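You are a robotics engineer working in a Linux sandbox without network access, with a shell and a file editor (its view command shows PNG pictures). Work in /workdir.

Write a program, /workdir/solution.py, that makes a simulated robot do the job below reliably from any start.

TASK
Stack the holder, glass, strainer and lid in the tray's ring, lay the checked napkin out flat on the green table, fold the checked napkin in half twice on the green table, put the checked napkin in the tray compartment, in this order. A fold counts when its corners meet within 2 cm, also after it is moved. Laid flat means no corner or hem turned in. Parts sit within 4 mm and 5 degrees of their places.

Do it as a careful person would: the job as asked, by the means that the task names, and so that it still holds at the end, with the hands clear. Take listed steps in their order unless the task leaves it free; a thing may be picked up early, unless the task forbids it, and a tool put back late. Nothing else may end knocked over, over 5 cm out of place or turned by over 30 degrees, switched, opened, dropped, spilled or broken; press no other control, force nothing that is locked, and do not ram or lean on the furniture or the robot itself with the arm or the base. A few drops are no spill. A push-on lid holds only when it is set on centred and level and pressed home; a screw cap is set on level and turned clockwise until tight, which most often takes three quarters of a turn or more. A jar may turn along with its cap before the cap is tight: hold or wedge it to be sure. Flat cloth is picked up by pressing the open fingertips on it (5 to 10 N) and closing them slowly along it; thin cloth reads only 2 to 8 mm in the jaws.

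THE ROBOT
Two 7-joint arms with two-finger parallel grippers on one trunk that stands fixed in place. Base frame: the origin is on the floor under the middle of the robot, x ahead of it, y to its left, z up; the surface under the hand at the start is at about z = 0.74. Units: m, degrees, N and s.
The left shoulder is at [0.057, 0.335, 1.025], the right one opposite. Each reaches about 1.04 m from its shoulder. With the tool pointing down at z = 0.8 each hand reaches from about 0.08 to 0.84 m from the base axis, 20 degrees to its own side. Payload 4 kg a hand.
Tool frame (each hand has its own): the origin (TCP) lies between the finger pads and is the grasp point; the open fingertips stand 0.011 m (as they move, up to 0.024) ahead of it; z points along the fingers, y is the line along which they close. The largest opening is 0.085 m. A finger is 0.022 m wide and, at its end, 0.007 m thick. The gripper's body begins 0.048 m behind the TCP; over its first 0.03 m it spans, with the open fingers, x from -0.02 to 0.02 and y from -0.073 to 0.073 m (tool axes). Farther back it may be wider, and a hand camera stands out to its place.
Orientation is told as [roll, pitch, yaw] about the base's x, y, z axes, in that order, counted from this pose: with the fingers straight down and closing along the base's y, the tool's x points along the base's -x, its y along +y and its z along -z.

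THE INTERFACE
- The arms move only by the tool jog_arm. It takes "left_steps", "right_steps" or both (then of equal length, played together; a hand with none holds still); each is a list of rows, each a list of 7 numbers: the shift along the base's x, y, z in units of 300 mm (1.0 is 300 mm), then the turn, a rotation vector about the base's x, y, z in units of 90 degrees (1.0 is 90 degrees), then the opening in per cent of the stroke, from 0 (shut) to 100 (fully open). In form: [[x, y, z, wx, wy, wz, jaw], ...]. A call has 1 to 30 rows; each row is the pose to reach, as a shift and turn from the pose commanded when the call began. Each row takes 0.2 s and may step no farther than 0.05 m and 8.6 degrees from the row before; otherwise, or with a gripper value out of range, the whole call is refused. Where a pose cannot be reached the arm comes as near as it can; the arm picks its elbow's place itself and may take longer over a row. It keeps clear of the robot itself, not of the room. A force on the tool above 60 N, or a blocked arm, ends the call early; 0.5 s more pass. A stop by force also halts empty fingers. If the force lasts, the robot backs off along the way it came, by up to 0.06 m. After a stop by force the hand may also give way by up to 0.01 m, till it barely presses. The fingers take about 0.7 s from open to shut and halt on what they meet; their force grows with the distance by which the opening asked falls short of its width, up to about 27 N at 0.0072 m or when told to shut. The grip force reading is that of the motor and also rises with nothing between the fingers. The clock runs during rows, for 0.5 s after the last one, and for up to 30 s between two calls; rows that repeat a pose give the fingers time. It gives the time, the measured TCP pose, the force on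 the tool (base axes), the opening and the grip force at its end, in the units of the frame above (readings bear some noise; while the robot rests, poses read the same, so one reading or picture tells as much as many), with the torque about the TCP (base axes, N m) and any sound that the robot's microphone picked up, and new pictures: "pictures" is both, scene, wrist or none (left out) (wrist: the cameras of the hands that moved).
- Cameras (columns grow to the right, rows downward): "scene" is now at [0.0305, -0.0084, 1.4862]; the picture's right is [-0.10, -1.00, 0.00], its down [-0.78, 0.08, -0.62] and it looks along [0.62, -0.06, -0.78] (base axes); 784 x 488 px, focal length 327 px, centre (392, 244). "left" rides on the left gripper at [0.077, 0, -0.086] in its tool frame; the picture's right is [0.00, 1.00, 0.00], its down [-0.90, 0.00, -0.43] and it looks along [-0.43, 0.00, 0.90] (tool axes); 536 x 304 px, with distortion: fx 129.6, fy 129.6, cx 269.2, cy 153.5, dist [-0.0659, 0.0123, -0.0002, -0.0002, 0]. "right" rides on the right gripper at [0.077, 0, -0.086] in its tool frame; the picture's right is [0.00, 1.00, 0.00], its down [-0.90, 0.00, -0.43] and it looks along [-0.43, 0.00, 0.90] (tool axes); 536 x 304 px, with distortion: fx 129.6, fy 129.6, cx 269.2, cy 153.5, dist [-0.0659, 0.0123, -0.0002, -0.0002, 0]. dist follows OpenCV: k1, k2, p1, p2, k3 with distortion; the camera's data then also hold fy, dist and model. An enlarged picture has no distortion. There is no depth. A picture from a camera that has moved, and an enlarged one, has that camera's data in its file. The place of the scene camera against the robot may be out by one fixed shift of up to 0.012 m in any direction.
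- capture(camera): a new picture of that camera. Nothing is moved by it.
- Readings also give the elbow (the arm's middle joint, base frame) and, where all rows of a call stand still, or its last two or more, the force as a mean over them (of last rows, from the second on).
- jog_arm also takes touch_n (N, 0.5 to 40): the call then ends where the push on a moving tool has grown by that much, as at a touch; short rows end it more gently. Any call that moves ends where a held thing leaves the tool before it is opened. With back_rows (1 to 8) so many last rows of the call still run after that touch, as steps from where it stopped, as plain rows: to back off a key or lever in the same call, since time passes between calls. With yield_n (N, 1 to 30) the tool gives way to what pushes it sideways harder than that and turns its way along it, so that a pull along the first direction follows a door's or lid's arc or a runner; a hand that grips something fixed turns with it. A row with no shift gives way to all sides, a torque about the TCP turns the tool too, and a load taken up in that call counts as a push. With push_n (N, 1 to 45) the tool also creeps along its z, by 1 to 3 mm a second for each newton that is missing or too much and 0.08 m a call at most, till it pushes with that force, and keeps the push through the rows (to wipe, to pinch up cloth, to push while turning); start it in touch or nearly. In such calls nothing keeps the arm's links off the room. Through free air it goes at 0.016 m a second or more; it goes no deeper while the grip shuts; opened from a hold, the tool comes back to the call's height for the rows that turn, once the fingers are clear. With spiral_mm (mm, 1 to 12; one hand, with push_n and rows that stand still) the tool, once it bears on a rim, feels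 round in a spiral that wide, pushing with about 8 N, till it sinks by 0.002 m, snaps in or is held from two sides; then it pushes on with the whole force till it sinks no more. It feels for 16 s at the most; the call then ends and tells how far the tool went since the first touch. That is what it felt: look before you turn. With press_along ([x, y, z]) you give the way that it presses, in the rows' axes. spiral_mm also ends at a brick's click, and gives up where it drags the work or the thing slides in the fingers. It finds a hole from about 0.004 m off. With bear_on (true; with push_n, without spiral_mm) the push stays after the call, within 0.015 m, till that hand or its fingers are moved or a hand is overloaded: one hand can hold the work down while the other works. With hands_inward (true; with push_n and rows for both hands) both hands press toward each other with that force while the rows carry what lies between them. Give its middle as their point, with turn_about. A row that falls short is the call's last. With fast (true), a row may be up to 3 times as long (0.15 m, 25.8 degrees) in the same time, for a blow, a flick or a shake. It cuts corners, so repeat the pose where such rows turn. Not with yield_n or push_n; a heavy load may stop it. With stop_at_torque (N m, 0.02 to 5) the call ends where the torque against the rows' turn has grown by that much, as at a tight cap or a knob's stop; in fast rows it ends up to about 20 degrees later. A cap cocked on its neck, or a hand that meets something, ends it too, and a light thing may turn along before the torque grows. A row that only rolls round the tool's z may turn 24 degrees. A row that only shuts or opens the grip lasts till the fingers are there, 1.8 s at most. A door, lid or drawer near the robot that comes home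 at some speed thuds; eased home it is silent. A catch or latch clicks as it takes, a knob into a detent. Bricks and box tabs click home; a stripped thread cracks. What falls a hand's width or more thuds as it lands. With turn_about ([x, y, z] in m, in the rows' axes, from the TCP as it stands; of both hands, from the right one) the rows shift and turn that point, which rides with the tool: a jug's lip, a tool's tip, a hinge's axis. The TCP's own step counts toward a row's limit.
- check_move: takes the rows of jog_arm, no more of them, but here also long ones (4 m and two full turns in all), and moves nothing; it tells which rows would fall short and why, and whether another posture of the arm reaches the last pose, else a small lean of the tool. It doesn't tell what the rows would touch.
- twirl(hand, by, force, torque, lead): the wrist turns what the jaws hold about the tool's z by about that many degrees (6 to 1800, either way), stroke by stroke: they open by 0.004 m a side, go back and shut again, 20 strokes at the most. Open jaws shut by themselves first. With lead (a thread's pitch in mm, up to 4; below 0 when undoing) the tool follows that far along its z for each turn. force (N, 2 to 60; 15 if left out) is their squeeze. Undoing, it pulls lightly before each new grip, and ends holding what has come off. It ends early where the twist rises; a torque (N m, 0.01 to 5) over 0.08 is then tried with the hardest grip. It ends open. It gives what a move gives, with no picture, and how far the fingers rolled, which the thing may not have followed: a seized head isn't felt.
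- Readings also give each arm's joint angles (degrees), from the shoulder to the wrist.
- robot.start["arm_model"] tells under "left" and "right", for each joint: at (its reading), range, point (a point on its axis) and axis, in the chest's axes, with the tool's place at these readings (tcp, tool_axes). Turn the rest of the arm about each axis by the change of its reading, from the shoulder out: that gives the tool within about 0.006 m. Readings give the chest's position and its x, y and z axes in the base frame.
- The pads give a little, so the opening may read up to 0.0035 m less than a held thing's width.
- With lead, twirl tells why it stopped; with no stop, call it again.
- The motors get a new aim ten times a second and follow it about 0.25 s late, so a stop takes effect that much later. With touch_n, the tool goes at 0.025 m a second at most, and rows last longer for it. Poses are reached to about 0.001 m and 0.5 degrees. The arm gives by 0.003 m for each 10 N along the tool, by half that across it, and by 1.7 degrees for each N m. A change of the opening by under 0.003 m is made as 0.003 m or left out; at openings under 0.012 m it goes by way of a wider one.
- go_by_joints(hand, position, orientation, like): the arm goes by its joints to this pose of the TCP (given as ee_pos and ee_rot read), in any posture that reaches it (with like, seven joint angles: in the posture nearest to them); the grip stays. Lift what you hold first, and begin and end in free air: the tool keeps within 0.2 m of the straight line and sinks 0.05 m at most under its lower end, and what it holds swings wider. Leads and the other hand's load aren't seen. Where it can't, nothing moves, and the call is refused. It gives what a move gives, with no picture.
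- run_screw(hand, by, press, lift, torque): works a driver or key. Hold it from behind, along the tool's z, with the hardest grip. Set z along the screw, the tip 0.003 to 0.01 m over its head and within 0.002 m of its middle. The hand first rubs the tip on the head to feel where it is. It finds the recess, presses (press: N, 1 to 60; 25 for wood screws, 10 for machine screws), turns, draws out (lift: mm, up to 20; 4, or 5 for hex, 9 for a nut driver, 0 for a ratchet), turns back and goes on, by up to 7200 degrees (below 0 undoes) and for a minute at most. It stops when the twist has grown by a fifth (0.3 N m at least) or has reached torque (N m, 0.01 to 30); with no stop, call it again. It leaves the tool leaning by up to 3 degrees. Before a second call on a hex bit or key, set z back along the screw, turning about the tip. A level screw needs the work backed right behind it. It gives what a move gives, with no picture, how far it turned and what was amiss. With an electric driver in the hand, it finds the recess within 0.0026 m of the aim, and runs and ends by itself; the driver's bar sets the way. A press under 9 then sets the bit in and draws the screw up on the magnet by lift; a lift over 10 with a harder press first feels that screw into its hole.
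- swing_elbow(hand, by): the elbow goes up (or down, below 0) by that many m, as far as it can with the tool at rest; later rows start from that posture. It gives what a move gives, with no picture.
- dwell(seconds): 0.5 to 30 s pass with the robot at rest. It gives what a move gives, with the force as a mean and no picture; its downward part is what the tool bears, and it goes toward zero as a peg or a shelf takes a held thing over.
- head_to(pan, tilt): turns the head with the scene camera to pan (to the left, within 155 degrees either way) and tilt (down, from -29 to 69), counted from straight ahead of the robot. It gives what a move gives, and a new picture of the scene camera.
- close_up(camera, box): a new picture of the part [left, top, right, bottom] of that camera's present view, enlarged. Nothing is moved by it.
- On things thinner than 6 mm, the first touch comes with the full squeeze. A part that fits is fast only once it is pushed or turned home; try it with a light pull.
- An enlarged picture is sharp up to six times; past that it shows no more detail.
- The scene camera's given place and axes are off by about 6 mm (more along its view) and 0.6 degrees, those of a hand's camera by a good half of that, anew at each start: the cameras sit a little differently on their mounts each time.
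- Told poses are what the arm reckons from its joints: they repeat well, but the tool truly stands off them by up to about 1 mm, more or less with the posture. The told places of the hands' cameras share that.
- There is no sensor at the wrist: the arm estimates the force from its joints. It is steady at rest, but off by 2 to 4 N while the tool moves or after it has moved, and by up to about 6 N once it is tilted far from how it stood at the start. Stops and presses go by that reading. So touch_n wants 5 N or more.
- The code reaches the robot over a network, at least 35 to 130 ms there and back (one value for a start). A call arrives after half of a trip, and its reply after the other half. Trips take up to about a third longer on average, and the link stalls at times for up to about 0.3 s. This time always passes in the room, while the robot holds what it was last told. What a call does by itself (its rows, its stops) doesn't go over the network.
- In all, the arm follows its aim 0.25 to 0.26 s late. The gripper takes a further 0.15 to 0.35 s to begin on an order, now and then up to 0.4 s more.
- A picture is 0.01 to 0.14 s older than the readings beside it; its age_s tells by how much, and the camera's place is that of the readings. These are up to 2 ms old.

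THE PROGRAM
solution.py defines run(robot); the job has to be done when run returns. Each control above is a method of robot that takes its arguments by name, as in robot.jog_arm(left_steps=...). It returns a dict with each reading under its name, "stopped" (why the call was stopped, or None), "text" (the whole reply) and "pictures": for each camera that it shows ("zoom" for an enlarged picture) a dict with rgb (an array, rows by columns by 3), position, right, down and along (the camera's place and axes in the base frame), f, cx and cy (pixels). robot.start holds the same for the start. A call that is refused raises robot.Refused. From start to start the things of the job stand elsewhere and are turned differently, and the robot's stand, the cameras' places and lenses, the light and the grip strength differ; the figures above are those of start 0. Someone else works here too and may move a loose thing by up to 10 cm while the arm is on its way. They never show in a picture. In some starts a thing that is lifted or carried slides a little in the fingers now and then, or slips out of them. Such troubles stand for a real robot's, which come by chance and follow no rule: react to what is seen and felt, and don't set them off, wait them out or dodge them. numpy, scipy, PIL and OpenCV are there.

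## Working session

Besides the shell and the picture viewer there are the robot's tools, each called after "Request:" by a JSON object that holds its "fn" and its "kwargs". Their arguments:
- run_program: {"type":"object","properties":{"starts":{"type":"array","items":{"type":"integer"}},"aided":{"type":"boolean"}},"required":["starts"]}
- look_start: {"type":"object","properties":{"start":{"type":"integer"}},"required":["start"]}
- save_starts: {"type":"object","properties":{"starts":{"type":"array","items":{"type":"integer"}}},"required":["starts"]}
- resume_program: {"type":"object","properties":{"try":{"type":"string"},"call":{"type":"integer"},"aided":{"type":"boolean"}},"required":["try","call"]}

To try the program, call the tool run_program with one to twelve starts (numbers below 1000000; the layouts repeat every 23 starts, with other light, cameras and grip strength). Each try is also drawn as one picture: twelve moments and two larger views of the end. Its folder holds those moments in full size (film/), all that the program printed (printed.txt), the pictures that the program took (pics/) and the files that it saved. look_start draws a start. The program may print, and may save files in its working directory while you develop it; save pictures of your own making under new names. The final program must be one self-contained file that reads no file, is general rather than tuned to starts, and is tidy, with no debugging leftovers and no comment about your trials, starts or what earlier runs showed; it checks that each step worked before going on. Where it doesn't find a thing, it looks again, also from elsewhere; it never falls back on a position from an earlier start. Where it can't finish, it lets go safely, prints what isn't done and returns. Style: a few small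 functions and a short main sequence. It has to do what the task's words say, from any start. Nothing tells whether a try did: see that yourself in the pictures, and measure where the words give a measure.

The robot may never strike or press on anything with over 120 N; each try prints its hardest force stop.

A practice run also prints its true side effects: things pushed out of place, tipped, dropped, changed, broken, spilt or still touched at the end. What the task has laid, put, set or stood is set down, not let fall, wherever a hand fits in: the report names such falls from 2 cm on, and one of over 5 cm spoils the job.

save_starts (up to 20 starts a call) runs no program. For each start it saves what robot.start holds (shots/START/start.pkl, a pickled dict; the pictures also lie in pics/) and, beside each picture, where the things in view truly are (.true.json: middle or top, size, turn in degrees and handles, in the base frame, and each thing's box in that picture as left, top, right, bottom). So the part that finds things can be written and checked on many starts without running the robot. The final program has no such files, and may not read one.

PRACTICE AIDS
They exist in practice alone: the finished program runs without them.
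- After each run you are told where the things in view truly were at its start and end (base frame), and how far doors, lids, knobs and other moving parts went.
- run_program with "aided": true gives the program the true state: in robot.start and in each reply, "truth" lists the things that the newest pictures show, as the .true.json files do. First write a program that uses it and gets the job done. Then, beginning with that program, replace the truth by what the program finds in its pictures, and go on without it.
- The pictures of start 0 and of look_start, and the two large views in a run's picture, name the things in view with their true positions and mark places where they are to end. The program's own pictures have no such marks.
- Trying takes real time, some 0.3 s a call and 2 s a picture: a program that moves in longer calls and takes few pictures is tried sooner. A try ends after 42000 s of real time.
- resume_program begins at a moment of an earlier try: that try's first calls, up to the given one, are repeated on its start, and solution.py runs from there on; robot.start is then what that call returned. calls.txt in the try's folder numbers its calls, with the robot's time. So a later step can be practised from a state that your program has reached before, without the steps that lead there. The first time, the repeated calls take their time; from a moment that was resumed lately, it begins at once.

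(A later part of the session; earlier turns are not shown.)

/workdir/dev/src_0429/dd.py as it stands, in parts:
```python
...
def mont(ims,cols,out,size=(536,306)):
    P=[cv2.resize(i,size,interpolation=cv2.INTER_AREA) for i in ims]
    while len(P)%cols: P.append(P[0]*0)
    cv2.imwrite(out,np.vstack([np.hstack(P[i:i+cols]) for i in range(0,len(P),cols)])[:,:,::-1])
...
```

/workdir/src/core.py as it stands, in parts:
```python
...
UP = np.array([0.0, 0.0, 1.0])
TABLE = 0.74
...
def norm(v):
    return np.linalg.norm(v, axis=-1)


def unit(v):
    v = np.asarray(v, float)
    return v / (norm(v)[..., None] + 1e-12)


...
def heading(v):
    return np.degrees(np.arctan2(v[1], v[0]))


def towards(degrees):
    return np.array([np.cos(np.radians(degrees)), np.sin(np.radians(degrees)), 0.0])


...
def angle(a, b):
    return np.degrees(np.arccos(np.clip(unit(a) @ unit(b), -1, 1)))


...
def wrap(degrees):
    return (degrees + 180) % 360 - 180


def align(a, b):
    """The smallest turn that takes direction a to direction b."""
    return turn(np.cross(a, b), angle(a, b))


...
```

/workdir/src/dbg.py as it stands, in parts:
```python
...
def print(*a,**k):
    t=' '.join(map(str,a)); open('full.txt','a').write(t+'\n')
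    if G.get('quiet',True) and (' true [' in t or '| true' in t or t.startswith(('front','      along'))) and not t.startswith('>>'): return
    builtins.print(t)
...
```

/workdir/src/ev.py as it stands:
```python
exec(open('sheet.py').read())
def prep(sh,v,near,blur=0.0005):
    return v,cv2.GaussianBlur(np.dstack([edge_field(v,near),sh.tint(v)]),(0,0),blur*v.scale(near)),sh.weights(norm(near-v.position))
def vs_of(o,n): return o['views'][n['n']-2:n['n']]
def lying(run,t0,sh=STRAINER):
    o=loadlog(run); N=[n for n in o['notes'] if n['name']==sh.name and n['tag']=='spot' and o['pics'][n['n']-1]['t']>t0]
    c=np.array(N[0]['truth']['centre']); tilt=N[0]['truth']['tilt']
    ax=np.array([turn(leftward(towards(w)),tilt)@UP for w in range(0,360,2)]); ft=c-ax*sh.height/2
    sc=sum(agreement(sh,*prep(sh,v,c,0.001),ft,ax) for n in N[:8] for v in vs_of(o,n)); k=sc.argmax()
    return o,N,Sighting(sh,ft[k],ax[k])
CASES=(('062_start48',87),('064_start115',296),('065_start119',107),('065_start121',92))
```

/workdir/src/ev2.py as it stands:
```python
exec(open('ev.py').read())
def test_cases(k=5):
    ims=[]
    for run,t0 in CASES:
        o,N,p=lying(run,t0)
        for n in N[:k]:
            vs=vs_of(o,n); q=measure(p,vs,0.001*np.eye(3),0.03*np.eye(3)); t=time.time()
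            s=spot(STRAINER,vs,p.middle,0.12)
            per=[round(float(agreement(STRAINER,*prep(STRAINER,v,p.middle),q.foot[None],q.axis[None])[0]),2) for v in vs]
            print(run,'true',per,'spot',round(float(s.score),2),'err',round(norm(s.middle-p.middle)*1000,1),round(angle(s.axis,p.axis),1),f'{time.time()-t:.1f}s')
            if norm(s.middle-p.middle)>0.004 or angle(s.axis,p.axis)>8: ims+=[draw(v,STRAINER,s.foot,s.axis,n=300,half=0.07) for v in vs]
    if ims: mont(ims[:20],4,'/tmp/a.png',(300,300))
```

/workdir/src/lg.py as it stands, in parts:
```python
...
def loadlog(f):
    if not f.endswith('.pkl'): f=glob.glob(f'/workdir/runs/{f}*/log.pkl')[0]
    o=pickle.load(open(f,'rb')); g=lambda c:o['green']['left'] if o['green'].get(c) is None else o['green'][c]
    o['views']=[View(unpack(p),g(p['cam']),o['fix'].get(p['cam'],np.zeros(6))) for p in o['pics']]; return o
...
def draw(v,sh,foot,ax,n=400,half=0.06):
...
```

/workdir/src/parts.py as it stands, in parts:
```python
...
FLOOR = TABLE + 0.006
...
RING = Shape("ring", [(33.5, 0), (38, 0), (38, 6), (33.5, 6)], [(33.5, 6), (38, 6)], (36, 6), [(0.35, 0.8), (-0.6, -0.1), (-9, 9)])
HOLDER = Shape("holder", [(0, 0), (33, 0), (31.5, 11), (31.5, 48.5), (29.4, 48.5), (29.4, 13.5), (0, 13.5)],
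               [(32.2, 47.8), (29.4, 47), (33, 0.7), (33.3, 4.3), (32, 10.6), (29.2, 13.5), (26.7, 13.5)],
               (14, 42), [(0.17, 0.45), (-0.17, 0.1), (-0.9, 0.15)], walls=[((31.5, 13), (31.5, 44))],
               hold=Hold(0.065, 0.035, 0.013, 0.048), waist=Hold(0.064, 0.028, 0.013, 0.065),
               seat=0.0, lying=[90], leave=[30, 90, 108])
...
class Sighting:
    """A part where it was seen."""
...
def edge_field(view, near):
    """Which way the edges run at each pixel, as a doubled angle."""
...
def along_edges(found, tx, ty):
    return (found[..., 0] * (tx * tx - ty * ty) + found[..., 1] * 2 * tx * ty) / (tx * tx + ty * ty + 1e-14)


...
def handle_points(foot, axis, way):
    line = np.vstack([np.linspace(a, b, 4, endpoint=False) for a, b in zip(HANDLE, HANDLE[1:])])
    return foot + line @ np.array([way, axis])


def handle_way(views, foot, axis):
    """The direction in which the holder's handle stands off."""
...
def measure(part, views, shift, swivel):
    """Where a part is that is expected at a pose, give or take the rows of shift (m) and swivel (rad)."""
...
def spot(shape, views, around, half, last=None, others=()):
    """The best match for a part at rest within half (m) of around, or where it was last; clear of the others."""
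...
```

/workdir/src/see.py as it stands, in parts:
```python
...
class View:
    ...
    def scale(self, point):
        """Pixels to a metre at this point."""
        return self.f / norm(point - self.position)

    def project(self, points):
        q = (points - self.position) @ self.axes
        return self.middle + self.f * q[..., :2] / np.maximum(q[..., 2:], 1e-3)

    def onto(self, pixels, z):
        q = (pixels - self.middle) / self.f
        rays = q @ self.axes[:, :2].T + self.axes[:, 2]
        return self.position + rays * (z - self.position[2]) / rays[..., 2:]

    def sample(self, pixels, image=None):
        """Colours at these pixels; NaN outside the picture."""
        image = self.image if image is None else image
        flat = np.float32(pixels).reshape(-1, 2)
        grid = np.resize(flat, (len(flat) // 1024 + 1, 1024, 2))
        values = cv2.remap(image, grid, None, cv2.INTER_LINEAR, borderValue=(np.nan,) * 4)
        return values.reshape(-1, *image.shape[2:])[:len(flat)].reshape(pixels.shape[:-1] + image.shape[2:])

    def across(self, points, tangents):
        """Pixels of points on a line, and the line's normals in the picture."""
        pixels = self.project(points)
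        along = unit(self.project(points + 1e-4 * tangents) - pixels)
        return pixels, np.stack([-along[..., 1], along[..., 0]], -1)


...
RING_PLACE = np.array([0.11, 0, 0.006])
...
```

```bash
cd /workdir/src && cat >> ev2.py <<'EOF'
def truemid(n,part=None):
    t=n['truth']; c=np.array(t['centre'])
    if n['name']=='holder' and part is not None and part.handle is not None: c=c-0.013*part.handle
    return c
def remeasure(runs):
    rows=[]
    for run in runs:
        o=loadlog(run); prev=None
        for n in o['notes']:
            if n['tag']!='measure': continue
            sh=RING if n['name']=='ring' else SH[n['name']]; one=o['pics'][n['n']-1]['cam']=='scene' or sh is RING
            vs=o['views'][n['n']-1:n['n']] if one else vs_of(o,n); P=Sighting(sh,n['ref'],UP)
            if sh is RING: kind='ring'; q=measure(P,vs,np.diag([0.003,0.003,0.0001]),0.002*np.eye(3)[:2])
            elif one: kind='check'; q=measure(P,vs,np.diag([0.003,0.003,0.001]),0.05*np.eye(3)[:2])
            elif abs(n['ref'][2]-FLOOR-sh.seat)<1e-4: kind='seated'; q=measure(P,vs,0.003*np.eye(3),0.04*np.eye(3)[:2])
            else:
                kind='hand'; A=n['pose'][1]; q=measure(P,vs,np.array([0.006*A[:,0],0.0015*A[:,1],0.006*A[:,2]]),np.array([0.03*A[:,0],0.17*A[:,1]]))
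            if not n['truth']: continue
            c=truemid(n,q)+(RING_PLACE if sh is RING else 0)
            old=n['foot']+n['axis']*sh.height/2
            rows.append((kind,sh.name,run,o['pics'][n['n']-1]['t'],q.score,(q.middle-c)*1000,angle(q.axis,UP),n['truth'].get('tilt') or 0,(old-c)*1000,angle(n['axis'],UP)))
    for r in sorted(rows,key=lambda r:r[:2]): print(r[0],r[1],r[2][:3]+r[2][9:],round(r[3]),'sc %.2f'%r[4],'err',np.round(r[5],1),'tilt %.1f/%.1f'%r[6:8],'| old',np.round(r[8],1),'%.1f'%r[9])
EOF
ls ../runs | tail -12; python3 - <<'EOF'
exec(open('ev2.py').read()); remeasure(['033_start71','062_start108','062_start48','064_start115','064_start116','065_start119'])
EOF
```

```text
060_start92
060_start94
061_start92
061_start94
062_start108
062_start48
063_start115
063_start116
064_start115
064_start116
065_start119
065_start121
hand glass 03371 60 sc 0.43 err [ 1.2 -0.1  0.4] tilt 0.4/1.0 | old [ 1.2 -0.   0.4] 0.5
hand glass 062108 70 sc 0.30 err [-0.7  0.6  1.4] tilt 0.5/2.0 | old [-0.3  1.4  0.3] 2.2
hand glass 062108 76 sc 0.30 err [-0.2  1.7  1.4] tilt 3.4/4.0 | old [-0.4  1.3  1.2] 3.3
hand glass 062108 77 sc 0.30 err [-0.6  1.2  0.2] tilt 1.5/2.0 | old [0.  2.  0.2] 0.6
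hand glass 06248 64 sc 0.41 err [1.8 0.3 1.4] tilt 0.7/0.0 | old [ 1.7 -0.1  1.5] 0.6
hand glass 064115 270 sc 0.28 err [1.7 0.1 0.3] tilt 2.3/1.0 | old [ 1.3  0.5 -0.2] 1.0
hand glass 064115 271 sc 0.29 err [ 1.7 -0.6  0.1] tilt 2.1/1.0 | old [ 1.4  0.7 -0.2] 0.8
hand glass 065119 85 sc 0.44 err [ 0.6 -1.4  0.7] tilt 0.5/1.0 | old [ 0.6 -1.5  0.7] 0.5
hand holder 03371 37 sc 0.43 err [ 0.6 -0.9 -3.7] tilt 1.2/1.0 | old [ 0.7 -0.9 -3.8] 1.5
hand holder 062108 40 sc 0.41 err [ 0.9 -0.9 -4.3] tilt 1.6/1.0 | old [ 0.8 -0.7 -4.5] 0.9
hand holder 06248 40 sc 0.43 err [ 1.9 -0.3 -2.5] tilt 1.0/0.0 | old [ 2.   0.1 -3. ] 1.5
hand holder 064115 70 sc 0.41 err [ 0.4 -0.3 -4.4] tilt 1.0/1.0 | old [ 0.6 -0.3 -4.3] 0.6
hand holder 064116 67 sc 0.42 err [-0.5  0.6 -4.1] tilt 0.3/1.0 | old [-0.5  0.4 -4.1] 0.7
hand holder 065119 58 sc 0.41 err [ 0.7 -0.3 -5.6] tilt 1.3/1.0 | old [-0.3  0.2 -3.6] 1.6
hand holder 065119 60 sc 0.47 err [ 0.3  0.3 -3.3] tilt 0.8/1.0 | old [ 0.5  0.4 -3.2] 0.4
hand lid 03371 112 sc 0.33 err [-0.2 -0.1 -0.9] tilt 1.6/1.0 | old [ 0.  -0.  -1.9] 0.6
hand strainer 03371 85 sc 0.40 err [ 0.5 -0.4  0.5] tilt 0.7/0.0 | old [ 0.5 -0.3  0.4] 0.6
hand strainer 062108 106 sc 0.39 err [-0.   0.6  0.2] tilt 0.7/0.0 | old [0.1 0.6 0.3] 0.7
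ring ring 03371 14 sc 0.65 err [-0.   0.4 -7. ] tilt 0.0/0.0 | old [-0.1  0.3 -7. ] 0.0
ring ring 062108 14 sc 0.63 err [-0.2  0.5 -7. ] tilt 0.0/0.0 | old [-0.2  0.4 -7. ] 0.0
ring ring 06248 13 sc 0.65 err [ 0.3  0.7 -7. ] tilt 0.0/0.0 | old [ 0.3  0.7 -7. ] 0.0
ring ring 064115 14 sc 0.63 err [ 0.3  0.7 -7. ] tilt 0.0/0.0 | old [ 0.3  0.8 -7. ] 0.0
ring ring 064116 14 sc 0.66 err [-0.7  0.1 -7. ] tilt 0.0/0.0 | old [-0.7  0.1 -7. ] 0.0
ring ring 065119 14 sc 0.67 err [ 0.6 -0.7 -7. ] tilt 0.0/0.0 | old [ 0.6 -0.8 -7. ] 0.0
seated glass 03371 69 sc 0.52 err [ 1.2 -0.4 -0.1] tilt 0.9/0.0 | old [ 1.1 -0.3 -0.2] 0.8
seated glass 062108 86 sc 0.35 err [-1.1  0.   0.9] tilt 0.9/0.0 | old [-0.7  0.2  0.7] 0.8
seated glass 06248 73 sc 0.52 err [ 1.1  0.3 -0.6] tilt 0.9/0.0 | old [ 1.1 -0.3 -0.6] 0.9
seated glass 064115 281 sc 0.36 err [-1.3  1.3  0.2] tilt 2.2/0.0 | old [-1.1 -0.1  0.1] 2.0
seated glass 064116 96 sc 0.18 err [-30.4 -87.7  12.1] tilt 3.2/72.0 | old [-30.4 -88.2  12.2] 3.0
seated glass 065119 95 sc 0.53 err [ 1.4 -1.2  0.1] tilt 0.7/0.0 | old [ 1.3 -1.7  0.1] 0.8
seated holder 03371 44 sc 0.57 err [-0.3 -0.7 -4.4] tilt 0.9/0.0 | old [ 0.  -0.9 -4.5] 5.4
seated holder 062108 48 sc 0.48 err [-0.8  0.2 -4.3] tilt 0.8/0.0 | old [-0.3  0.3 -4.4] 1.1
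seated holder 06248 47 sc 0.58 err [-0.  -0.  -4.4] tilt 0.4/0.0 | old [-0.2 -0.2 -4.5] 1.4
seated holder 064115 46 sc 0.24 err [ -52.5 -158.6  -14.2] tilt 1.0/9.0 | old [ -52.5 -158.9  -14.4] 0.8
seated holder 064115 78 sc 0.56 err [-0.4  0.3 -4.6] tilt 1.9/0.0 | old [-0.   0.3 -4.9] 3.8
seated holder 064116 74 sc 0.51 err [-1.  -0.  -4.3] tilt 0.6/0.0 | old [-0.7 -0.  -4.1] 0.6
seated holder 065119 67 sc 0.54 err [ 0.1  0.6 -3.4] tilt 1.6/0.0 | old [ 0.6  0.8 -4. ] 0.7
seated lid 03371 120 sc 0.53 err [ 0.2  0.7 -1.3] tilt 0.7/0.0 | old [ 0.4  0.6 -1.5] 0.3
seated strainer 03371 96 sc 0.45 err [-0.   0.1 -0.3] tilt 0.2/0.0 | old [ 0.1  0.1 -0.1] 0.6
seated strainer 062108 116 sc 0.43 err [ 0.  -0.1  0.1] tilt 0.3/0.0 | old [ 0.2 -0.   0.2] 0.5
```

```bash
cd /workdir/src && cat >> ev2.py <<'EOF'
def respot(runs,limit=14):
    rows=[]
    for run in runs:
        o=loadlog(run); k=0
        for n in o['notes']:
            if n['tag']!='spot' or k>=limit: continue
            k+=1; sh=SH[n['name']]; vs=vs_of(o,n); box=o['pics'][n['n']-1]['box']; v=vs[0]
            h,w=v.image.shape[:2]; around=v.onto(np.array([w/2,h/2]),TABLE+0.04); half=h/2/v.scale(around)-0.025
            wide=half>0.11
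            t=n['truth']; c0=np.array(t['centre']) if t else around
            last=None if wide else Sighting(sh,n['foot'],n['axis'])
            q=spot(sh,vs,around,1.7*half if wide else 0.06,last)
            c=truemid(n,q) if t else around
            rows.append(('wide' if wide else 'near',sh.name,run,o['pics'][n['n']-1]['t'],q.score,(q.middle-c)*1000,angle(q.axis,UP),(t or {}).get('tilt') or 0,(n['foot']+n['axis']*sh.height/2-c)*1000,angle(n['axis'],UP)))
    for r in sorted(rows,key=lambda r:r[:2]): print(r[0],r[1],r[2][:3]+r[2][9:],round(r[3]),'sc %.2f'%r[4],np.round(r[5]).astype(int),'tilt %.0f/%.0f'%r[6:8],'| old',np.round(r[8]).astype(int),'%.0f'%r[9])
EOF
(python3 - <<'EOF' > /tmp/r1.txt &
exec(open('ev2.py').read()); respot(['033_start71','062_start108','064_start115'])
EOF
python3 - <<'EOF' > /tmp/r2.txt
exec(open('ev2.py').read()); respot(['062_start48','064_start116','065_start119'])
EOF
wait); sort /tmp/r1.txt /tmp/r2.txt
```

```text
near glass 03371 48 sc 0.60 [ 0  1 -1] tilt 0/0 | old [ 1  0 -1] 1
near glass 03371 51 sc 0.57 [ 1  0 -1] tilt 1/0 | old [ 1  0 -1] 1
near glass 062108 55 sc 0.43 [-2  2  0] tilt 88/87 | old [-2  2  0] 89
near glass 062108 57 sc 0.41 [-2  2  0] tilt 89/87 | old [-2  2  0] 89
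near glass 06248 51 sc 0.60 [ 1  1 -1] tilt 1/0 | old [ 1  1 -1] 1
near glass 06248 54 sc 0.57 [1 0 0] tilt 1/0 | old [ 0  1 -1] 0
near glass 064115 102 sc 0.44 [0 0 2] tilt 90/87 | old [1 1 1] 88
near glass 064115 105 sc 0.36 [0 0 3] tilt 91/87 | old [1 1 2] 88
near glass 064115 82 sc 0.53 [ 1  1 -1] tilt 0/0 | old [1 1 0] 0
near glass 064115 85 sc 0.50 [1 0 0] tilt 1/0 | old [1 0 0] 1
near glass 064116 104 sc 0.43 [ 0 -1  1] tilt 73/72 | old [0 0 2] 73
near glass 064116 107 sc 0.43 [0 0 1] tilt 73/72 | old [0 0 1] 73
near glass 064116 79 sc 0.52 [1 1 0] tilt 1/0 | old [1 1 0] 0
near glass 064116 83 sc 0.51 [1 1 0] tilt 1/0 | old [1 0 0] 2
near glass 065119 72 sc 0.56 [ 1  0 -1] tilt 0/0 | old [ 0  0 -1] 0
near glass 065119 74 sc 0.50 [0 0 0] tilt 0/0 | old [0 0 0] 0
near holder 03371 24 sc 0.47 [-18 -12  -6] tilt 1/0 | old [-18 -12  -6] 1
near holder 03371 26 sc 0.48 [-18 -12  -5] tilt 0/0 | old [-18 -12  -6] 1
near holder 062108 26 sc 0.52 [-1  0 -4] tilt 17/16 | old [-1  0 -4] 17
near holder 062108 29 sc 0.55 [-1  1 -4] tilt 17/16 | old [-1  1 -4] 17
near holder 06248 23 sc 0.45 [ 0  0 -5] tilt 1/0 | old [ 0  1 -5] 1
near holder 06248 26 sc 0.45 [-18 -11  -5] tilt 0/0 | old [-18 -11  -5] 1
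near holder 06248 28 sc 0.50 [-18 -12  -5] tilt 0/0 | old [-18 -12  -5] 0
near holder 064115 29 sc 0.52 [-2  1 -3] tilt 18/19 | old [-2  1 -3] 19
near holder 064115 33 sc 0.55 [-1  1 -3] tilt 19/19 | old [-1  1 -3] 19
near holder 064115 54 sc 0.52 [ 0  0 -4] tilt 9/9 | old [ 0  0 -4] 12
near holder 064115 58 sc 0.55 [ 0  0 -4] tilt 9/9 | old [ 0  0 -5] 8
near holder 064116 32 sc 0.55 [-2 -1 -4] tilt 23/23 | old [-2 -1 -4] 24
near holder 064116 35 sc 0.57 [-2 -1 -4] tilt 23/23 | old [-2 -1 -4] 24
near holder 064116 54 sc 0.58 [-3  1 -3] tilt 22/22 | old [-3  1 -3] 22
near holder 065119 25 sc 0.44 [ 0 -2 -3] tilt 22/21 | old [ 0 -2 -3] 20
near holder 065119 27 sc 0.51 [-1 -2 -4] tilt 20/21 | old [-1 -2 -4] 20
near holder 065119 43 sc 0.49 [ 0  0 -4] tilt 1/0 | old [-1  0 -4] 0
near holder 065119 45 sc 0.50 [-24   8  -4] tilt 1/0 | old [-24   8  -4] 0
near lid 03371 102 sc 0.51 [ 0  0 -1] tilt 29/28 | old [ 0 -1 -2] 27
near lid 03371 99 sc 0.55 [-1  0 -1] tilt 29/28 | old [ 0  0 -1] 28
near lid 062108 120 sc 0.57 [-1  1 -1] tilt 0/0 | old [-1  0  0] 0
near lid 062108 122 sc 0.48 [-1  0 -1] tilt 1/0 | old [-1  0 -2] 0
near lid 062108 135 sc 0.65 [ 0  1 -2] tilt 28/29 | old [ 0  1 -2] 29
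near strainer 03371 72 sc 0.49 [ 0  0 -1] tilt 0/0 | old [ 0  0 -1] 0
near strainer 03371 74 sc 0.47 [ 0  0 -1] tilt 0/0 | old [ 0  0 -1] 0
near strainer 062108 92 sc 0.47 [0 1 0] tilt 0/0 | old [0 1 0] 0
near strainer 062108 95 sc 0.45 [0 1 0] tilt 0/0 | old [0 1 0] 0
near strainer 06248 76 sc 0.47 [ 0  1 -1] tilt 0/0 | old [ 0  1 -1] 0
near strainer 06248 78 sc 0.46 [0 1 0] tilt 0/0 | old [ 0  1 -1] 0
near strainer 065119 101 sc 0.48 [ 0 -1  0] tilt 0/0 | old [ 0 -1  0] 1
near strainer 065119 99 sc 0.50 [ 0 -1  0] tilt 0/0 | old [ 0 -1  0] 0
wide glass 03371 18 sc 0.48 [ 0  1 -1] tilt 0/0 | old [ 0  1 -1] 0
wide glass 062108 18 sc 0.30 [-1  2 -1] tilt 88/87 | old [-1  2 -1] 88
wide glass 06248 17 sc 0.47 [0 1 0] tilt 0/0 | old [0 1 0] 0
wide glass 064115 18 sc 0.46 [0 0 1] tilt 0/0 | old [0 1 1] 0
wide glass 064115 97 sc 0.39 [2 1 1] tilt 87/87 | old [1 1 1] 90
wide glass 064116 128 sc 0.39 [-2  2  1] tilt 88/87 | old [-2  2  1] 88
wide glass 064116 19 sc 0.48 [-1  1  1] tilt 0/0 | old [0 0 1] 1
wide glass 064116 96 sc 0.37 [ 0 -1  1] tilt 73/72 | old [0 0 1] 73
wide glass 065119 18 sc 0.51 [0 0 0] tilt 0/0 | old [0 0 0] 0
wide holder 03371 18 sc 0.41 [-17 -11  -6] tilt 1/0 | old [-17 -11  -6] 1
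wide holder 062108 18 sc 0.41 [-3  1 -3] tilt 17/16 | old [-2  1 -4] 18
wide holder 06248 17 sc 0.40 [ 1  1 -6] tilt 0/0 | old [ 1  1 -6] 0
wide holder 064115 18 sc 0.44 [-3  0 -2] tilt 20/19 | old [-3  0 -2] 20
wide holder 064115 48 sc 0.49 [ 0  0 -4] tilt 8/9 | old [ 0  0 -4] 8
wide holder 064116 19 sc 0.45 [-2  0 -4] tilt 25/23 | old [-3  0 -4] 25
wide holder 064116 47 sc 0.51 [-3  1 -3] tilt 22/22 | old [-2  0 -3] 22
wide holder 065119 18 sc 0.45 [ 0 -2 -5] tilt 20/21 | old [ 0 -2 -4] 21
wide holder 065119 38 sc 0.44 [ 0  0 -4] tilt 1/0 | old [-1  0 -4] 1
wide lid 03371 18 sc 0.43 [ 0  0 -1] tilt 29/29 | old [ 0  0 -1] 28
wide lid 062108 132 sc 0.55 [ 0  1 -1] tilt 28/29 | old [ 0  1 -1] 27
wide lid 062108 18 sc 0.50 [-1  1 -1] tilt 0/0 | old [-1  1  0] 0
wide lid 06248 17 sc 0.40 [ 0  0 -1] tilt 27/29 | old [ 0  0 -1] 28
wide lid 064115 18 sc 0.36 [ 0  1 -1] tilt 29/28 | old [ 0  1 -1] 28
wide lid 064116 19 sc 0.49 [0 1 0] tilt 0/0 | old [0 1 0] 0
wide lid 065119 18 sc 0.47 [ 0  1 -1] tilt 0/0 | old [ 0  1 -1] 0
wide strainer 03371 18 sc 0.43 [ 0  1 -2] tilt 0/0 | old [ 0  1 -2] 0
wide strainer 062108 18 sc 0.40 [0 1 0] tilt 0/0 | old [0 1 0] 0
wide strainer 06248 17 sc 0.41 [ 0  1 -1] tilt 0/0 | old [ 0  1 -1] 0
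wide strainer 06248 89 sc 0.30 [ 0  1 -1] tilt 77/76 | old [-14 -12  -5] 83
wide strainer 06248 93 sc 0.28 [ 0  1 -2] tilt 77/76 | old [ -4 -14  -8] 85
wide strainer 06248 95 sc 0.24 [-1  1  0] tilt 77/76 | old [-19   1   0] 47
wide strainer 064115 18 sc 0.45 [0 1 0] tilt 0/0 | old [0 1 0] 0
wide strainer 064116 19 sc 0.41 [0 1 0] tilt 0/0 | old [0 1 0] 0
wide strainer 065119 112 sc 0.29 [0 0 1] tilt 77/76 | old [  0 -13  -3] 104
wide strainer 065119 18 sc 0.41 [0 0 0] tilt 0/0 | old [0 0 0] 0
```

```bash
cd /workdir/src && grep -h "holder" ../runs/062_start48/full.txt ../runs/065_start119/full.txt | cut -c1-150 | head -24; python3 - <<'EOF'
exec(open('ev2.py').read())
ims=[]
for run,ts in (('033_start71',(24,)),('062_start48',(23,26)),('065_start119',(43,45))):
    o=loadlog(run)
    for n in o['notes']:
        if n['name']=='holder' and n['tag']=='spot' and round(o['pics'][n['n']-1]['t']) in ts:
            vs=vs_of(o,n); w=handle_way(vs,n['foot'],n['axis']); print(run,heading(w),heading(np.array(n['truth']['centre'])-n['foot']),n['truth'])
            for v in vs:
                im=draw(v,HOLDER,n['foot'],n['axis'],n=300,half=0.07)
                c=n['foot']+n['axis']*HOLDER.height/2; u=v.project(c); k=300/(2*0.07*v.f/norm(c-v.position))
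                for q in (v.project(handle_points(n['foot'],n['axis'],w))-u)*k+150: cv2.circle(im,tuple(map(int,q)),2,(0,255,255),-1)
                ims.append(im)
mont(ims,4,'/tmp/a.png',(300,300))
EOF
```

```text
16.7 spot holder mid [0.7451 0.2949 0.775 ] tilt 0.4 sc 0.39 h 69  | true ([0.749, 0.306, 0.781], 0, 66.0)
22.6 spot holder mid [0.744  0.2951 0.7759] tilt 1.2 sc 0.44 h 66  | true ([0.749, 0.306, 0.781], 0, 66.0)
25.5 spot holder mid [0.7444 0.2946 0.776 ] tilt 1.2 sc 0.44 h -180  | true ([0.749, 0.306, 0.781], 0, 66.0)
27.9 spot holder mid [0.744  0.2943 0.7762] tilt 0.1 sc 0.47 h -180  | true ([0.749, 0.306, 0.781], 0, 66.0)
40.1 measure holder mid [0.7417 0.0465 0.796 ] tilt 1.5 sc 0.44 h 132 off [1.9 0.4 1.8] | true ([0.731, 0.056, 0.799], 0, 132.0)
46.6 measure holder mid [0.739  0.0456 0.7705] tilt 1.4 sc 0.53 h 135 off [-1.6 -0.6  0.3] | true ([0.73, 0.055, 0.775], 0, 132.0)
46.6 seated holder True real 159
17.6 spot holder mid [0.7466 0.3023 0.7743] tilt 20.9 sc 0.49 h -34  | true ([0.757, 0.297, 0.781], 21, -31.0)
24.9 spot holder mid [0.7457 0.3017 0.7747] tilt 20.2 sc 0.48 h -31  | true ([0.757, 0.297, 0.781], 21, -31.0)
27.2 spot holder mid [0.7455 0.3017 0.7743] tilt 20.3 sc 0.52 h -31  | true ([0.757, 0.297, 0.781], 21, -31.0)
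38.5 spot holder mid [0.7372 0.2891 0.7765] tilt 0.8 sc 0.47 h -39  | true ([0.748, 0.281, 0.781], 0, -37.0)
38.5 seated holder False real 136
42.6 spot holder mid [0.7373 0.2889 0.7768] tilt 0.1 sc 0.47 h -39  | true ([0.748, 0.281, 0.781], 0, -37.0)
45.0 spot holder mid [0.7375 0.2889 0.7765] tilt 0.0 sc 0.50 h -180  | true ([0.748, 0.281, 0.781], 0, -37.0)
58.1 measure holder mid [0.7406 0.0407 0.7945] tilt 1.6 sc 0.38 h -114 off [-0.3 -4.1  0.2] | true ([0.735, 0.029, 0.798], 1, -114.0)
59.8 measure holder mid [0.7408 0.0443 0.7937] tilt 0.4 sc 0.42 h -114 off [ 0.3  0.2 -0.6] | true ([0.735, 0.032, 0.797], 1, -114.0)
66.8 measure holder mid [0.7409 0.0447 0.7708] tilt 0.7 sc 0.51 h -114 off [0.4 0.7 0.5] | true ([0.735, 0.032, 0.775], 0, -114.0)
66.8 seated holder True real 264
033_start71 177.00129084689556 67.90241734726655 {'name': 'glass holder', 'centre': [0.749, 0.306, 0.781], 'size': [0.091, 0.065, 0.057], 'yaw': 66.0, 'tilt': 0, 'foot_top_z': [0.752, 0.809]}
062_start48 65.99602992124152 64.55196343403125 {'name': 'glass holder', 'centre': [0.749, 0.306, 0.781], 'size': [0.091, 0.065, 0.057], 'yaw': 66.0, 'tilt': 0, 'foot_top_z': [0.752, 0.809]}
062_start48 -179.9957758205524 70.5748227228808 {'name': 'glass holder', 'centre': [0.749, 0.306, 0.781], 'size': [0.091, 0.065, 0.057], 'yaw': 66.0, 'tilt': 0, 'foot_top_z': [0.752, 0.809]}
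065_start119 -39.00001982159065 -36.50753949044362 {'name': 'glass holder', 'centre': [0.748, 0.281, 0.781], 'size': [0.091, 0.065, 0.057], 'yaw': -37.0, 'tilt': 0, 'foot_top_z': [0.752, 0.809]}
065_start119 -179.99999816803322 -37.030466036868944 {'name': 'glass holder', 'centre': [0.748, 0.281, 0.781], 'size': [0.091, 0.065, 0.057], 'yaw': -37.0, 'tilt': 0, 'foot_top_z': [0.752, 0.809]}
```

View /tmp/a.png

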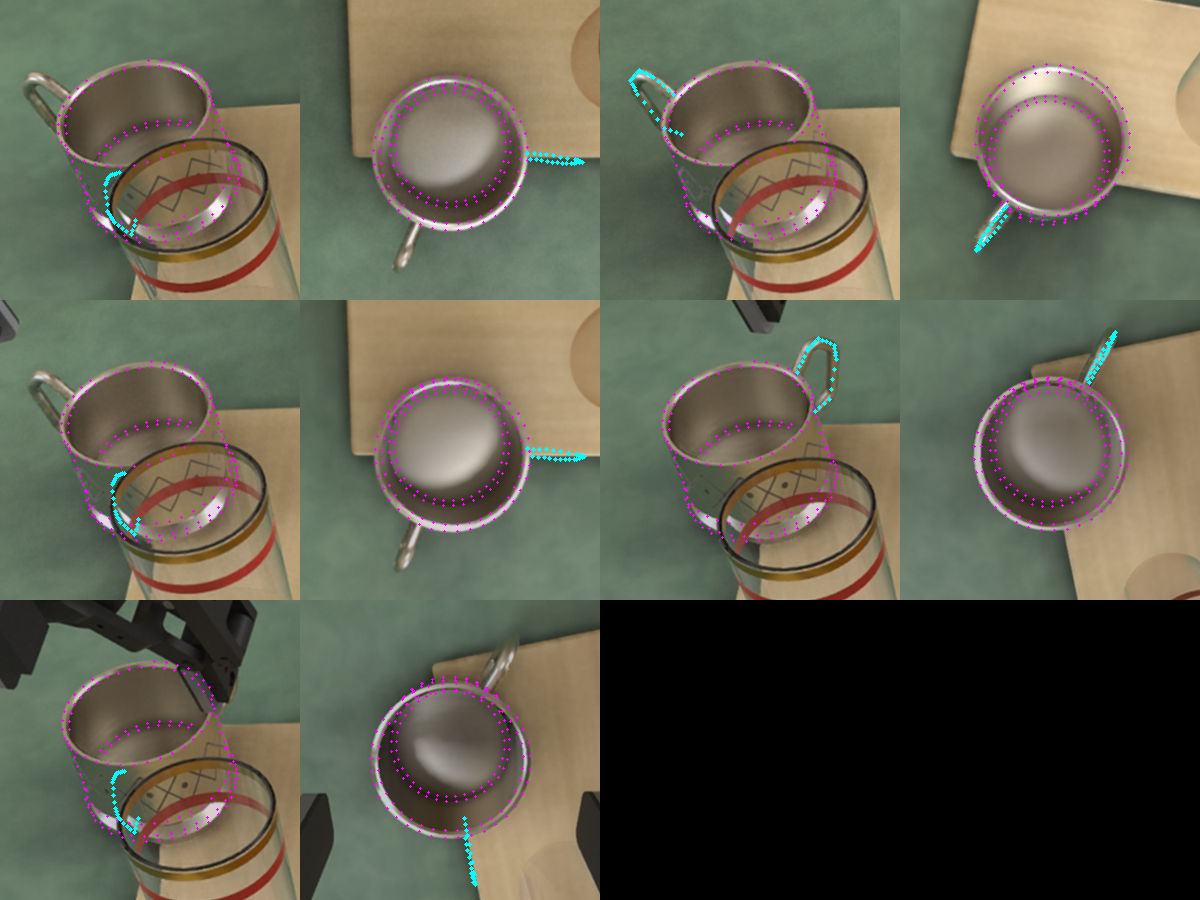

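```bash
cd /workdir/src && python3 - <<'EOF'
exec(open('ev2.py').read())
def scores(views,foot,axis):
    ways=np.array([align(UP,axis)@towards(a) for a in range(0,360,3)]); points=np.array([handle_points(foot,axis,w) for w in ways]); E=R=B=0
    far=np.array([foot+np.array([(r,h) for r in np.linspace(0.066,0.09,8) for h in (0.046,)])@np.array([w,axis]) for w in ways])
    for view in views:
        pixels,normals=view.across(points,unit(np.gradient(points,axis=1)))
        field=cv2.GaussianBlur(edge_field(view,foot),(0,0),0.002*view.scale(foot))
        E=E+along_edges(np.nan_to_num(view.sample(pixels,field)),normals[...,1],-normals[...,0]).mean(1)
        l,c,r=(np.log(view.sample(pixels+k*0.006*view.scale(foot)*normals)) for k in (-1,0,1))
        R=R+np.nan_to_num(np.minimum(np.minimum(norm(c-l),norm(c-r))-0.5*norm(l-r),0.3)).mean(1)
        pixels,normals=view.across(far,unit(np.gradient(far,axis=1)))
        B=B+np.maximum(0,along_edges(np.nan_to_num(view.sample(pixels,field)),normals[...,1],-normals[...,0]).mean(1))
    return ways,E,R,B
D=[]
for run in sorted(glob.glob('/workdir/runs/0[36]*/log.pkl')):
    try: o=loadlog(run)
    except Exception as e: continue
    for n in o.get('notes',[]):
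        if n['name']=='holder' and n['truth'] and o['pics'][n['n']-1]['cam']=='left':
            c=np.array(n['truth']['centre']); m=n['foot']+n['axis']*0.024
            if norm(c-m)>0.02: continue
            D.append((run[14:26],n['tag'],round(o['pics'][n['n']-1]['t']),n['truth']['yaw'],*scores(vs_of(o,n),n['foot'],n['axis'])))
print(len(D))
for name,f in dict(E=lambda E,R,B:E,R=lambda E,R,B:R,ER=lambda E,R,B:E+R,E2R=lambda E,R,B:E+2*R,EB=lambda E,R,B:E-B,ERB=lambda E,R,B:E+2*R-B).items():
    bad=[];M=[]
    for run,tag,t,yaw,W,E,R,B in D:
        s=f(E,R,B); err=np.abs(wrap(np.degrees(np.arctan2(W[:,1],W[:,0]))-yaw)); M.append((s[err<12].max()-s[err>20].max())/s.std())
        if err[s.argmax()]>15: bad.append((run[:3]+run[9:],tag[0],t))
    print(name,len(bad),np.round(np.percentile(M,[2,10,50]),2),bad[:8])
EOF
```

```text
Traceback (most recent call last):
  File "<stdin>", line 22, in <module>
KeyError: 't'
```

```bash
cd /workdir/src && cat > /tmp/h.py <<'EOF'
exec(open('ev2.py').read())
def scores(views,foot,axis):
    ways=np.array([align(UP,axis)@towards(a) for a in range(0,360,3)]); points=np.array([handle_points(foot,axis,w) for w in ways]); E=R=B=0
    far=np.array([foot+np.array([(r,h) for r in np.linspace(0.066,0.09,8) for h in (0.046,)])@np.array([w,axis]) for w in ways])
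    for view in views:
        pixels,normals=view.across(points,unit(np.gradient(points,axis=1)))
        field=cv2.GaussianBlur(edge_field(view,foot),(0,0),0.002*view.scale(foot))
        E=E+along_edges(np.nan_to_num(view.sample(pixels,field)),normals[...,1],-normals[...,0]).mean(1)
        l,c,r=(np.log(view.sample(pixels+k*0.006*view.scale(foot)*normals)) for k in (-1,0,1))
        R=R+np.nan_to_num(np.minimum(np.minimum(norm(c-l),norm(c-r))-0.5*norm(l-r),0.3)).mean(1)
        pixels,normals=view.across(far,unit(np.gradient(far,axis=1)))
        B=B+np.maximum(0,along_edges(np.nan_to_num(view.sample(pixels,field)),normals[...,1],-normals[...,0]).mean(1))
    return ways,E,R,B
D=[]
for run in sorted(glob.glob('/workdir/runs/0[36]*/log.pkl')):
    try: o=loadlog(run)
    except Exception as e: continue
    for n in o.get('notes',[]):
        if n['name']=='holder' and n['truth'] and o['pics'][n['n']-1]['cam']=='left':
            c=np.array(n['truth']['centre']); m=n['foot']+n['axis']*0.024
            if norm(c-m)>0.02: continue
            D.append((run[14:26],n['tag'],round(o['pics'][n['n']-1].get('t',0)),n['truth']['yaw'],*scores(vs_of(o,n),n['foot'],n['axis'])))
print(len(D))
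for name,f in dict(E=lambda E,R,B:E,R=lambda E,R,B:R,ER=lambda E,R,B:E+R,E2R=lambda E,R,B:E+2*R,EB=lambda E,R,B:E-B,ERB=lambda E,R,B:E+2*R-B).items():
    bad=[];M=[]
    for run,tag,t,yaw,W,E,R,B in D:
        s=f(E,R,B); err=np.abs(wrap(np.degrees(np.arctan2(W[:,1],W[:,0]))-yaw)); M.append((s[err<12].max()-s[err>20].max())/s.std())
        if err[s.argmax()]>15: bad.append((run[:3]+run[9:],tag[0],t))
    print(name,len(bad),np.round(np.percentile(M,[2,10,50]),2),bad[:8])
EOF
python3 - < /tmp/h.py
```

```text
Traceback (most recent call last):
  File "<stdin>", line 19, in <module>
TypeError: string indices must be integers, not 'str'
```

```bash
cd /workdir/src && sed -i "s/if n\['name'\]=='holder' and n\['truth'\]/if isinstance(n,dict) and n['name']=='holder' and n['truth']/" /tmp/h.py && python3 - < /tmp/h.py
```

```text
92
E 7 [-0.75  0.25  2.07] [('03148/', 'a', 0), ('03371/', 's', 18), ('03371/', 's', 24), ('03371/', 's', 26), ('06248/', 's', 26), ('06248/', 's', 28), ('065119', 's', 45)]
R 24 [-1.44 -0.84  1.03] [('03148/', 'a', 0), ('03148/', 'i', 0), ('03162/', 'i', 0), ('03162/', 'i', 0), ('03162/', 'i', 0), ('03162/', 'a', 0), ('03162/', 'i', 0), ('03162/', 'a', 0)]
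ER 5 [-0.42  0.79  2.58] [('03162/', 'i', 0), ('03162/', 'i', 0), ('03169/', 'i', 0), ('03169/', 'i', 0), ('03371/', 's', 26)]
E2R 7 [-1.11  0.29  2.13] [('03148/', 'a', 0), ('03162/', 'i', 0), ('03162/', 'i', 0), ('03169/', 'i', 0), ('03169/', 'i', 0), ('03371/', 's', 26), ('065119', 's', 45)]
EB 1 [0.29 0.77 1.91] [('03371/', 's', 26)]
ERB 8 [-1.06  0.27  2.13] [('03148/', 'a', 0), ('03162/', 'i', 0), ('03162/', 'i', 0), ('03169/', 'i', 0), ('03169/', 'i', 0), ('03371/', 's', 26), ('064115', 'm', 70), ('065119', 's', 45)]
```

```bash
cd /workdir/src && python3 - <<'EOF'
s=open('/tmp/h.py').read()
a=s.index('def scores'); b=s.index('D=[]')
s=s[:a]+'''def scores(views,foot,axis):
    ways=np.array([align(UP,axis)@towards(a) for a in range(0,360,3)]); points=np.array([handle_points(foot,axis,w) for w in ways]); E=R=B=0
    for view in views:
        field=cv2.GaussianBlur(edge_field(view,foot),(0,0),0.002*view.scale(foot))
        def m(points):
            pixels,normals=view.across(points,unit(np.gradient(points,axis=1)))
            return along_edges(np.nan_to_num(view.sample(pixels,field)),normals[...,1],-normals[...,0]).mean(1)
        E=E+m(points); B=B+np.maximum(0,m(points+0.028*ways[:,None])); R=R+np.maximum(0,m(points+0.02*ways[:,None]))
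    return ways,E,R,B
'''+s[b:]
s=s.replace("dict(E=lambda E,R,B:E,R=lambda E,R,B:R,ER=lambda E,R,B:E+R,E2R=lambda E,R,B:E+2*R,EB=lambda E,R,B:E-B,ERB=lambda E,R,B:E+2*R-B)","dict(EB=lambda E,R,B:E-B,EB15=lambda E,R,B:E-1.5*B,EB2=lambda E,R,B:E-2*B,ER=lambda E,R,B:E-R,ER15=lambda E,R,B:E-1.5*R)")
exec(s)
EOF
```

```text
92
EB 4 [-0.22  0.75  2.14] [('03162/', 'i', 0), ('03371/', 's', 26), ('063116', 's', 18), ('064116', 's', 19)]
EB15 5 [-0.35  0.61  2.17] [('03162/', 'i', 0), ('03162/', 'i', 0), ('03371/', 's', 26), ('063116', 's', 18), ('064116', 's', 19)]
EB2 6 [-0.69  0.38  2.1 ] [('03162/', 'i', 0), ('03162/', 'i', 0), ('03162/', 'i', 0), ('03371/', 's', 26), ('063116', 's', 18), ('064116', 's', 19)]
ER 4 [-0.6   0.62  2.37] [('03162/', 'i', 0), ('03371/', 's', 26), ('063116', 's', 18), ('064116', 's', 19)]
ER15 5 [-0.5   0.4   2.24] [('03162/', 'i', 0), ('03162/', 'i', 0), ('03371/', 's', 26), ('063116', 's', 18), ('064116', 's', 19)]
```

```bash
cd /workdir/src && python3 - <<'EOF'
s=open('/tmp/h.py').read()
a=s.index('def scores'); b=s.index('D=[]')
s=s[:a]+'''def scores(views,foot,axis):
    ways=np.array([align(UP,axis)@towards(a) for a in range(0,360,3)]); points=np.array([handle_points(foot,axis,w) for w in ways]); E=R=B=0
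    beyond=foot+0.046*axis+np.linspace(0.066,0.09,8)[:,None]*ways[:,None]
    for view in views:
        field=cv2.GaussianBlur(edge_field(view,foot),(0,0),0.002*view.scale(foot))
        def m(points,r):
            pixels,normals=view.across(points,unit(np.gradient(points,axis=1)))
            free=norm(np.cross(foot+0.025*axis-points,unit(points-view.position)))>r
            return (free*along_edges(np.nan_to_num(view.sample(pixels,field)),normals[...,1],-normals[...,0])).mean(1)
        E=E+m(points,0.033); B=B+np.maximum(0,m(beyond,0)); R=R+m(points,0.038)
    return ways,E,R,B
'''+s[b:]
s=s.replace("dict(E=lambda E,R,B:E,R=lambda E,R,B:R,ER=lambda E,R,B:E+R,E2R=lambda E,R,B:E+2*R,EB=lambda E,R,B:E-B,ERB=lambda E,R,B:E+2*R-B)","dict(E=lambda E,R,B:E,EB=lambda E,R,B:E-B,EB5=lambda E,R,B:E-0.6*B,RB=lambda E,R,B:R-B,RB5=lambda E,R,B:R-0.6*B)")
exec(s)
EOF
```

```text
92
E 3 [-0.35  1.02  2.15] [('03162/', 'f', 0), ('062108', 's', 18), ('065119', 's', 45)]
EB 2 [0.35 1.12 2.12] [('03162/', 'f', 0), ('062108', 's', 18)]
EB5 2 [0.4  1.28 2.33] [('03162/', 'f', 0), ('062108', 's', 18)]
RB 2 [0.13 0.96 2.01] [('03162/', 'f', 0), ('062108', 's', 18)]
RB5 2 [0.05 0.97 2.2 ] [('03162/', 'f', 0), ('062108', 's', 18)]
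```

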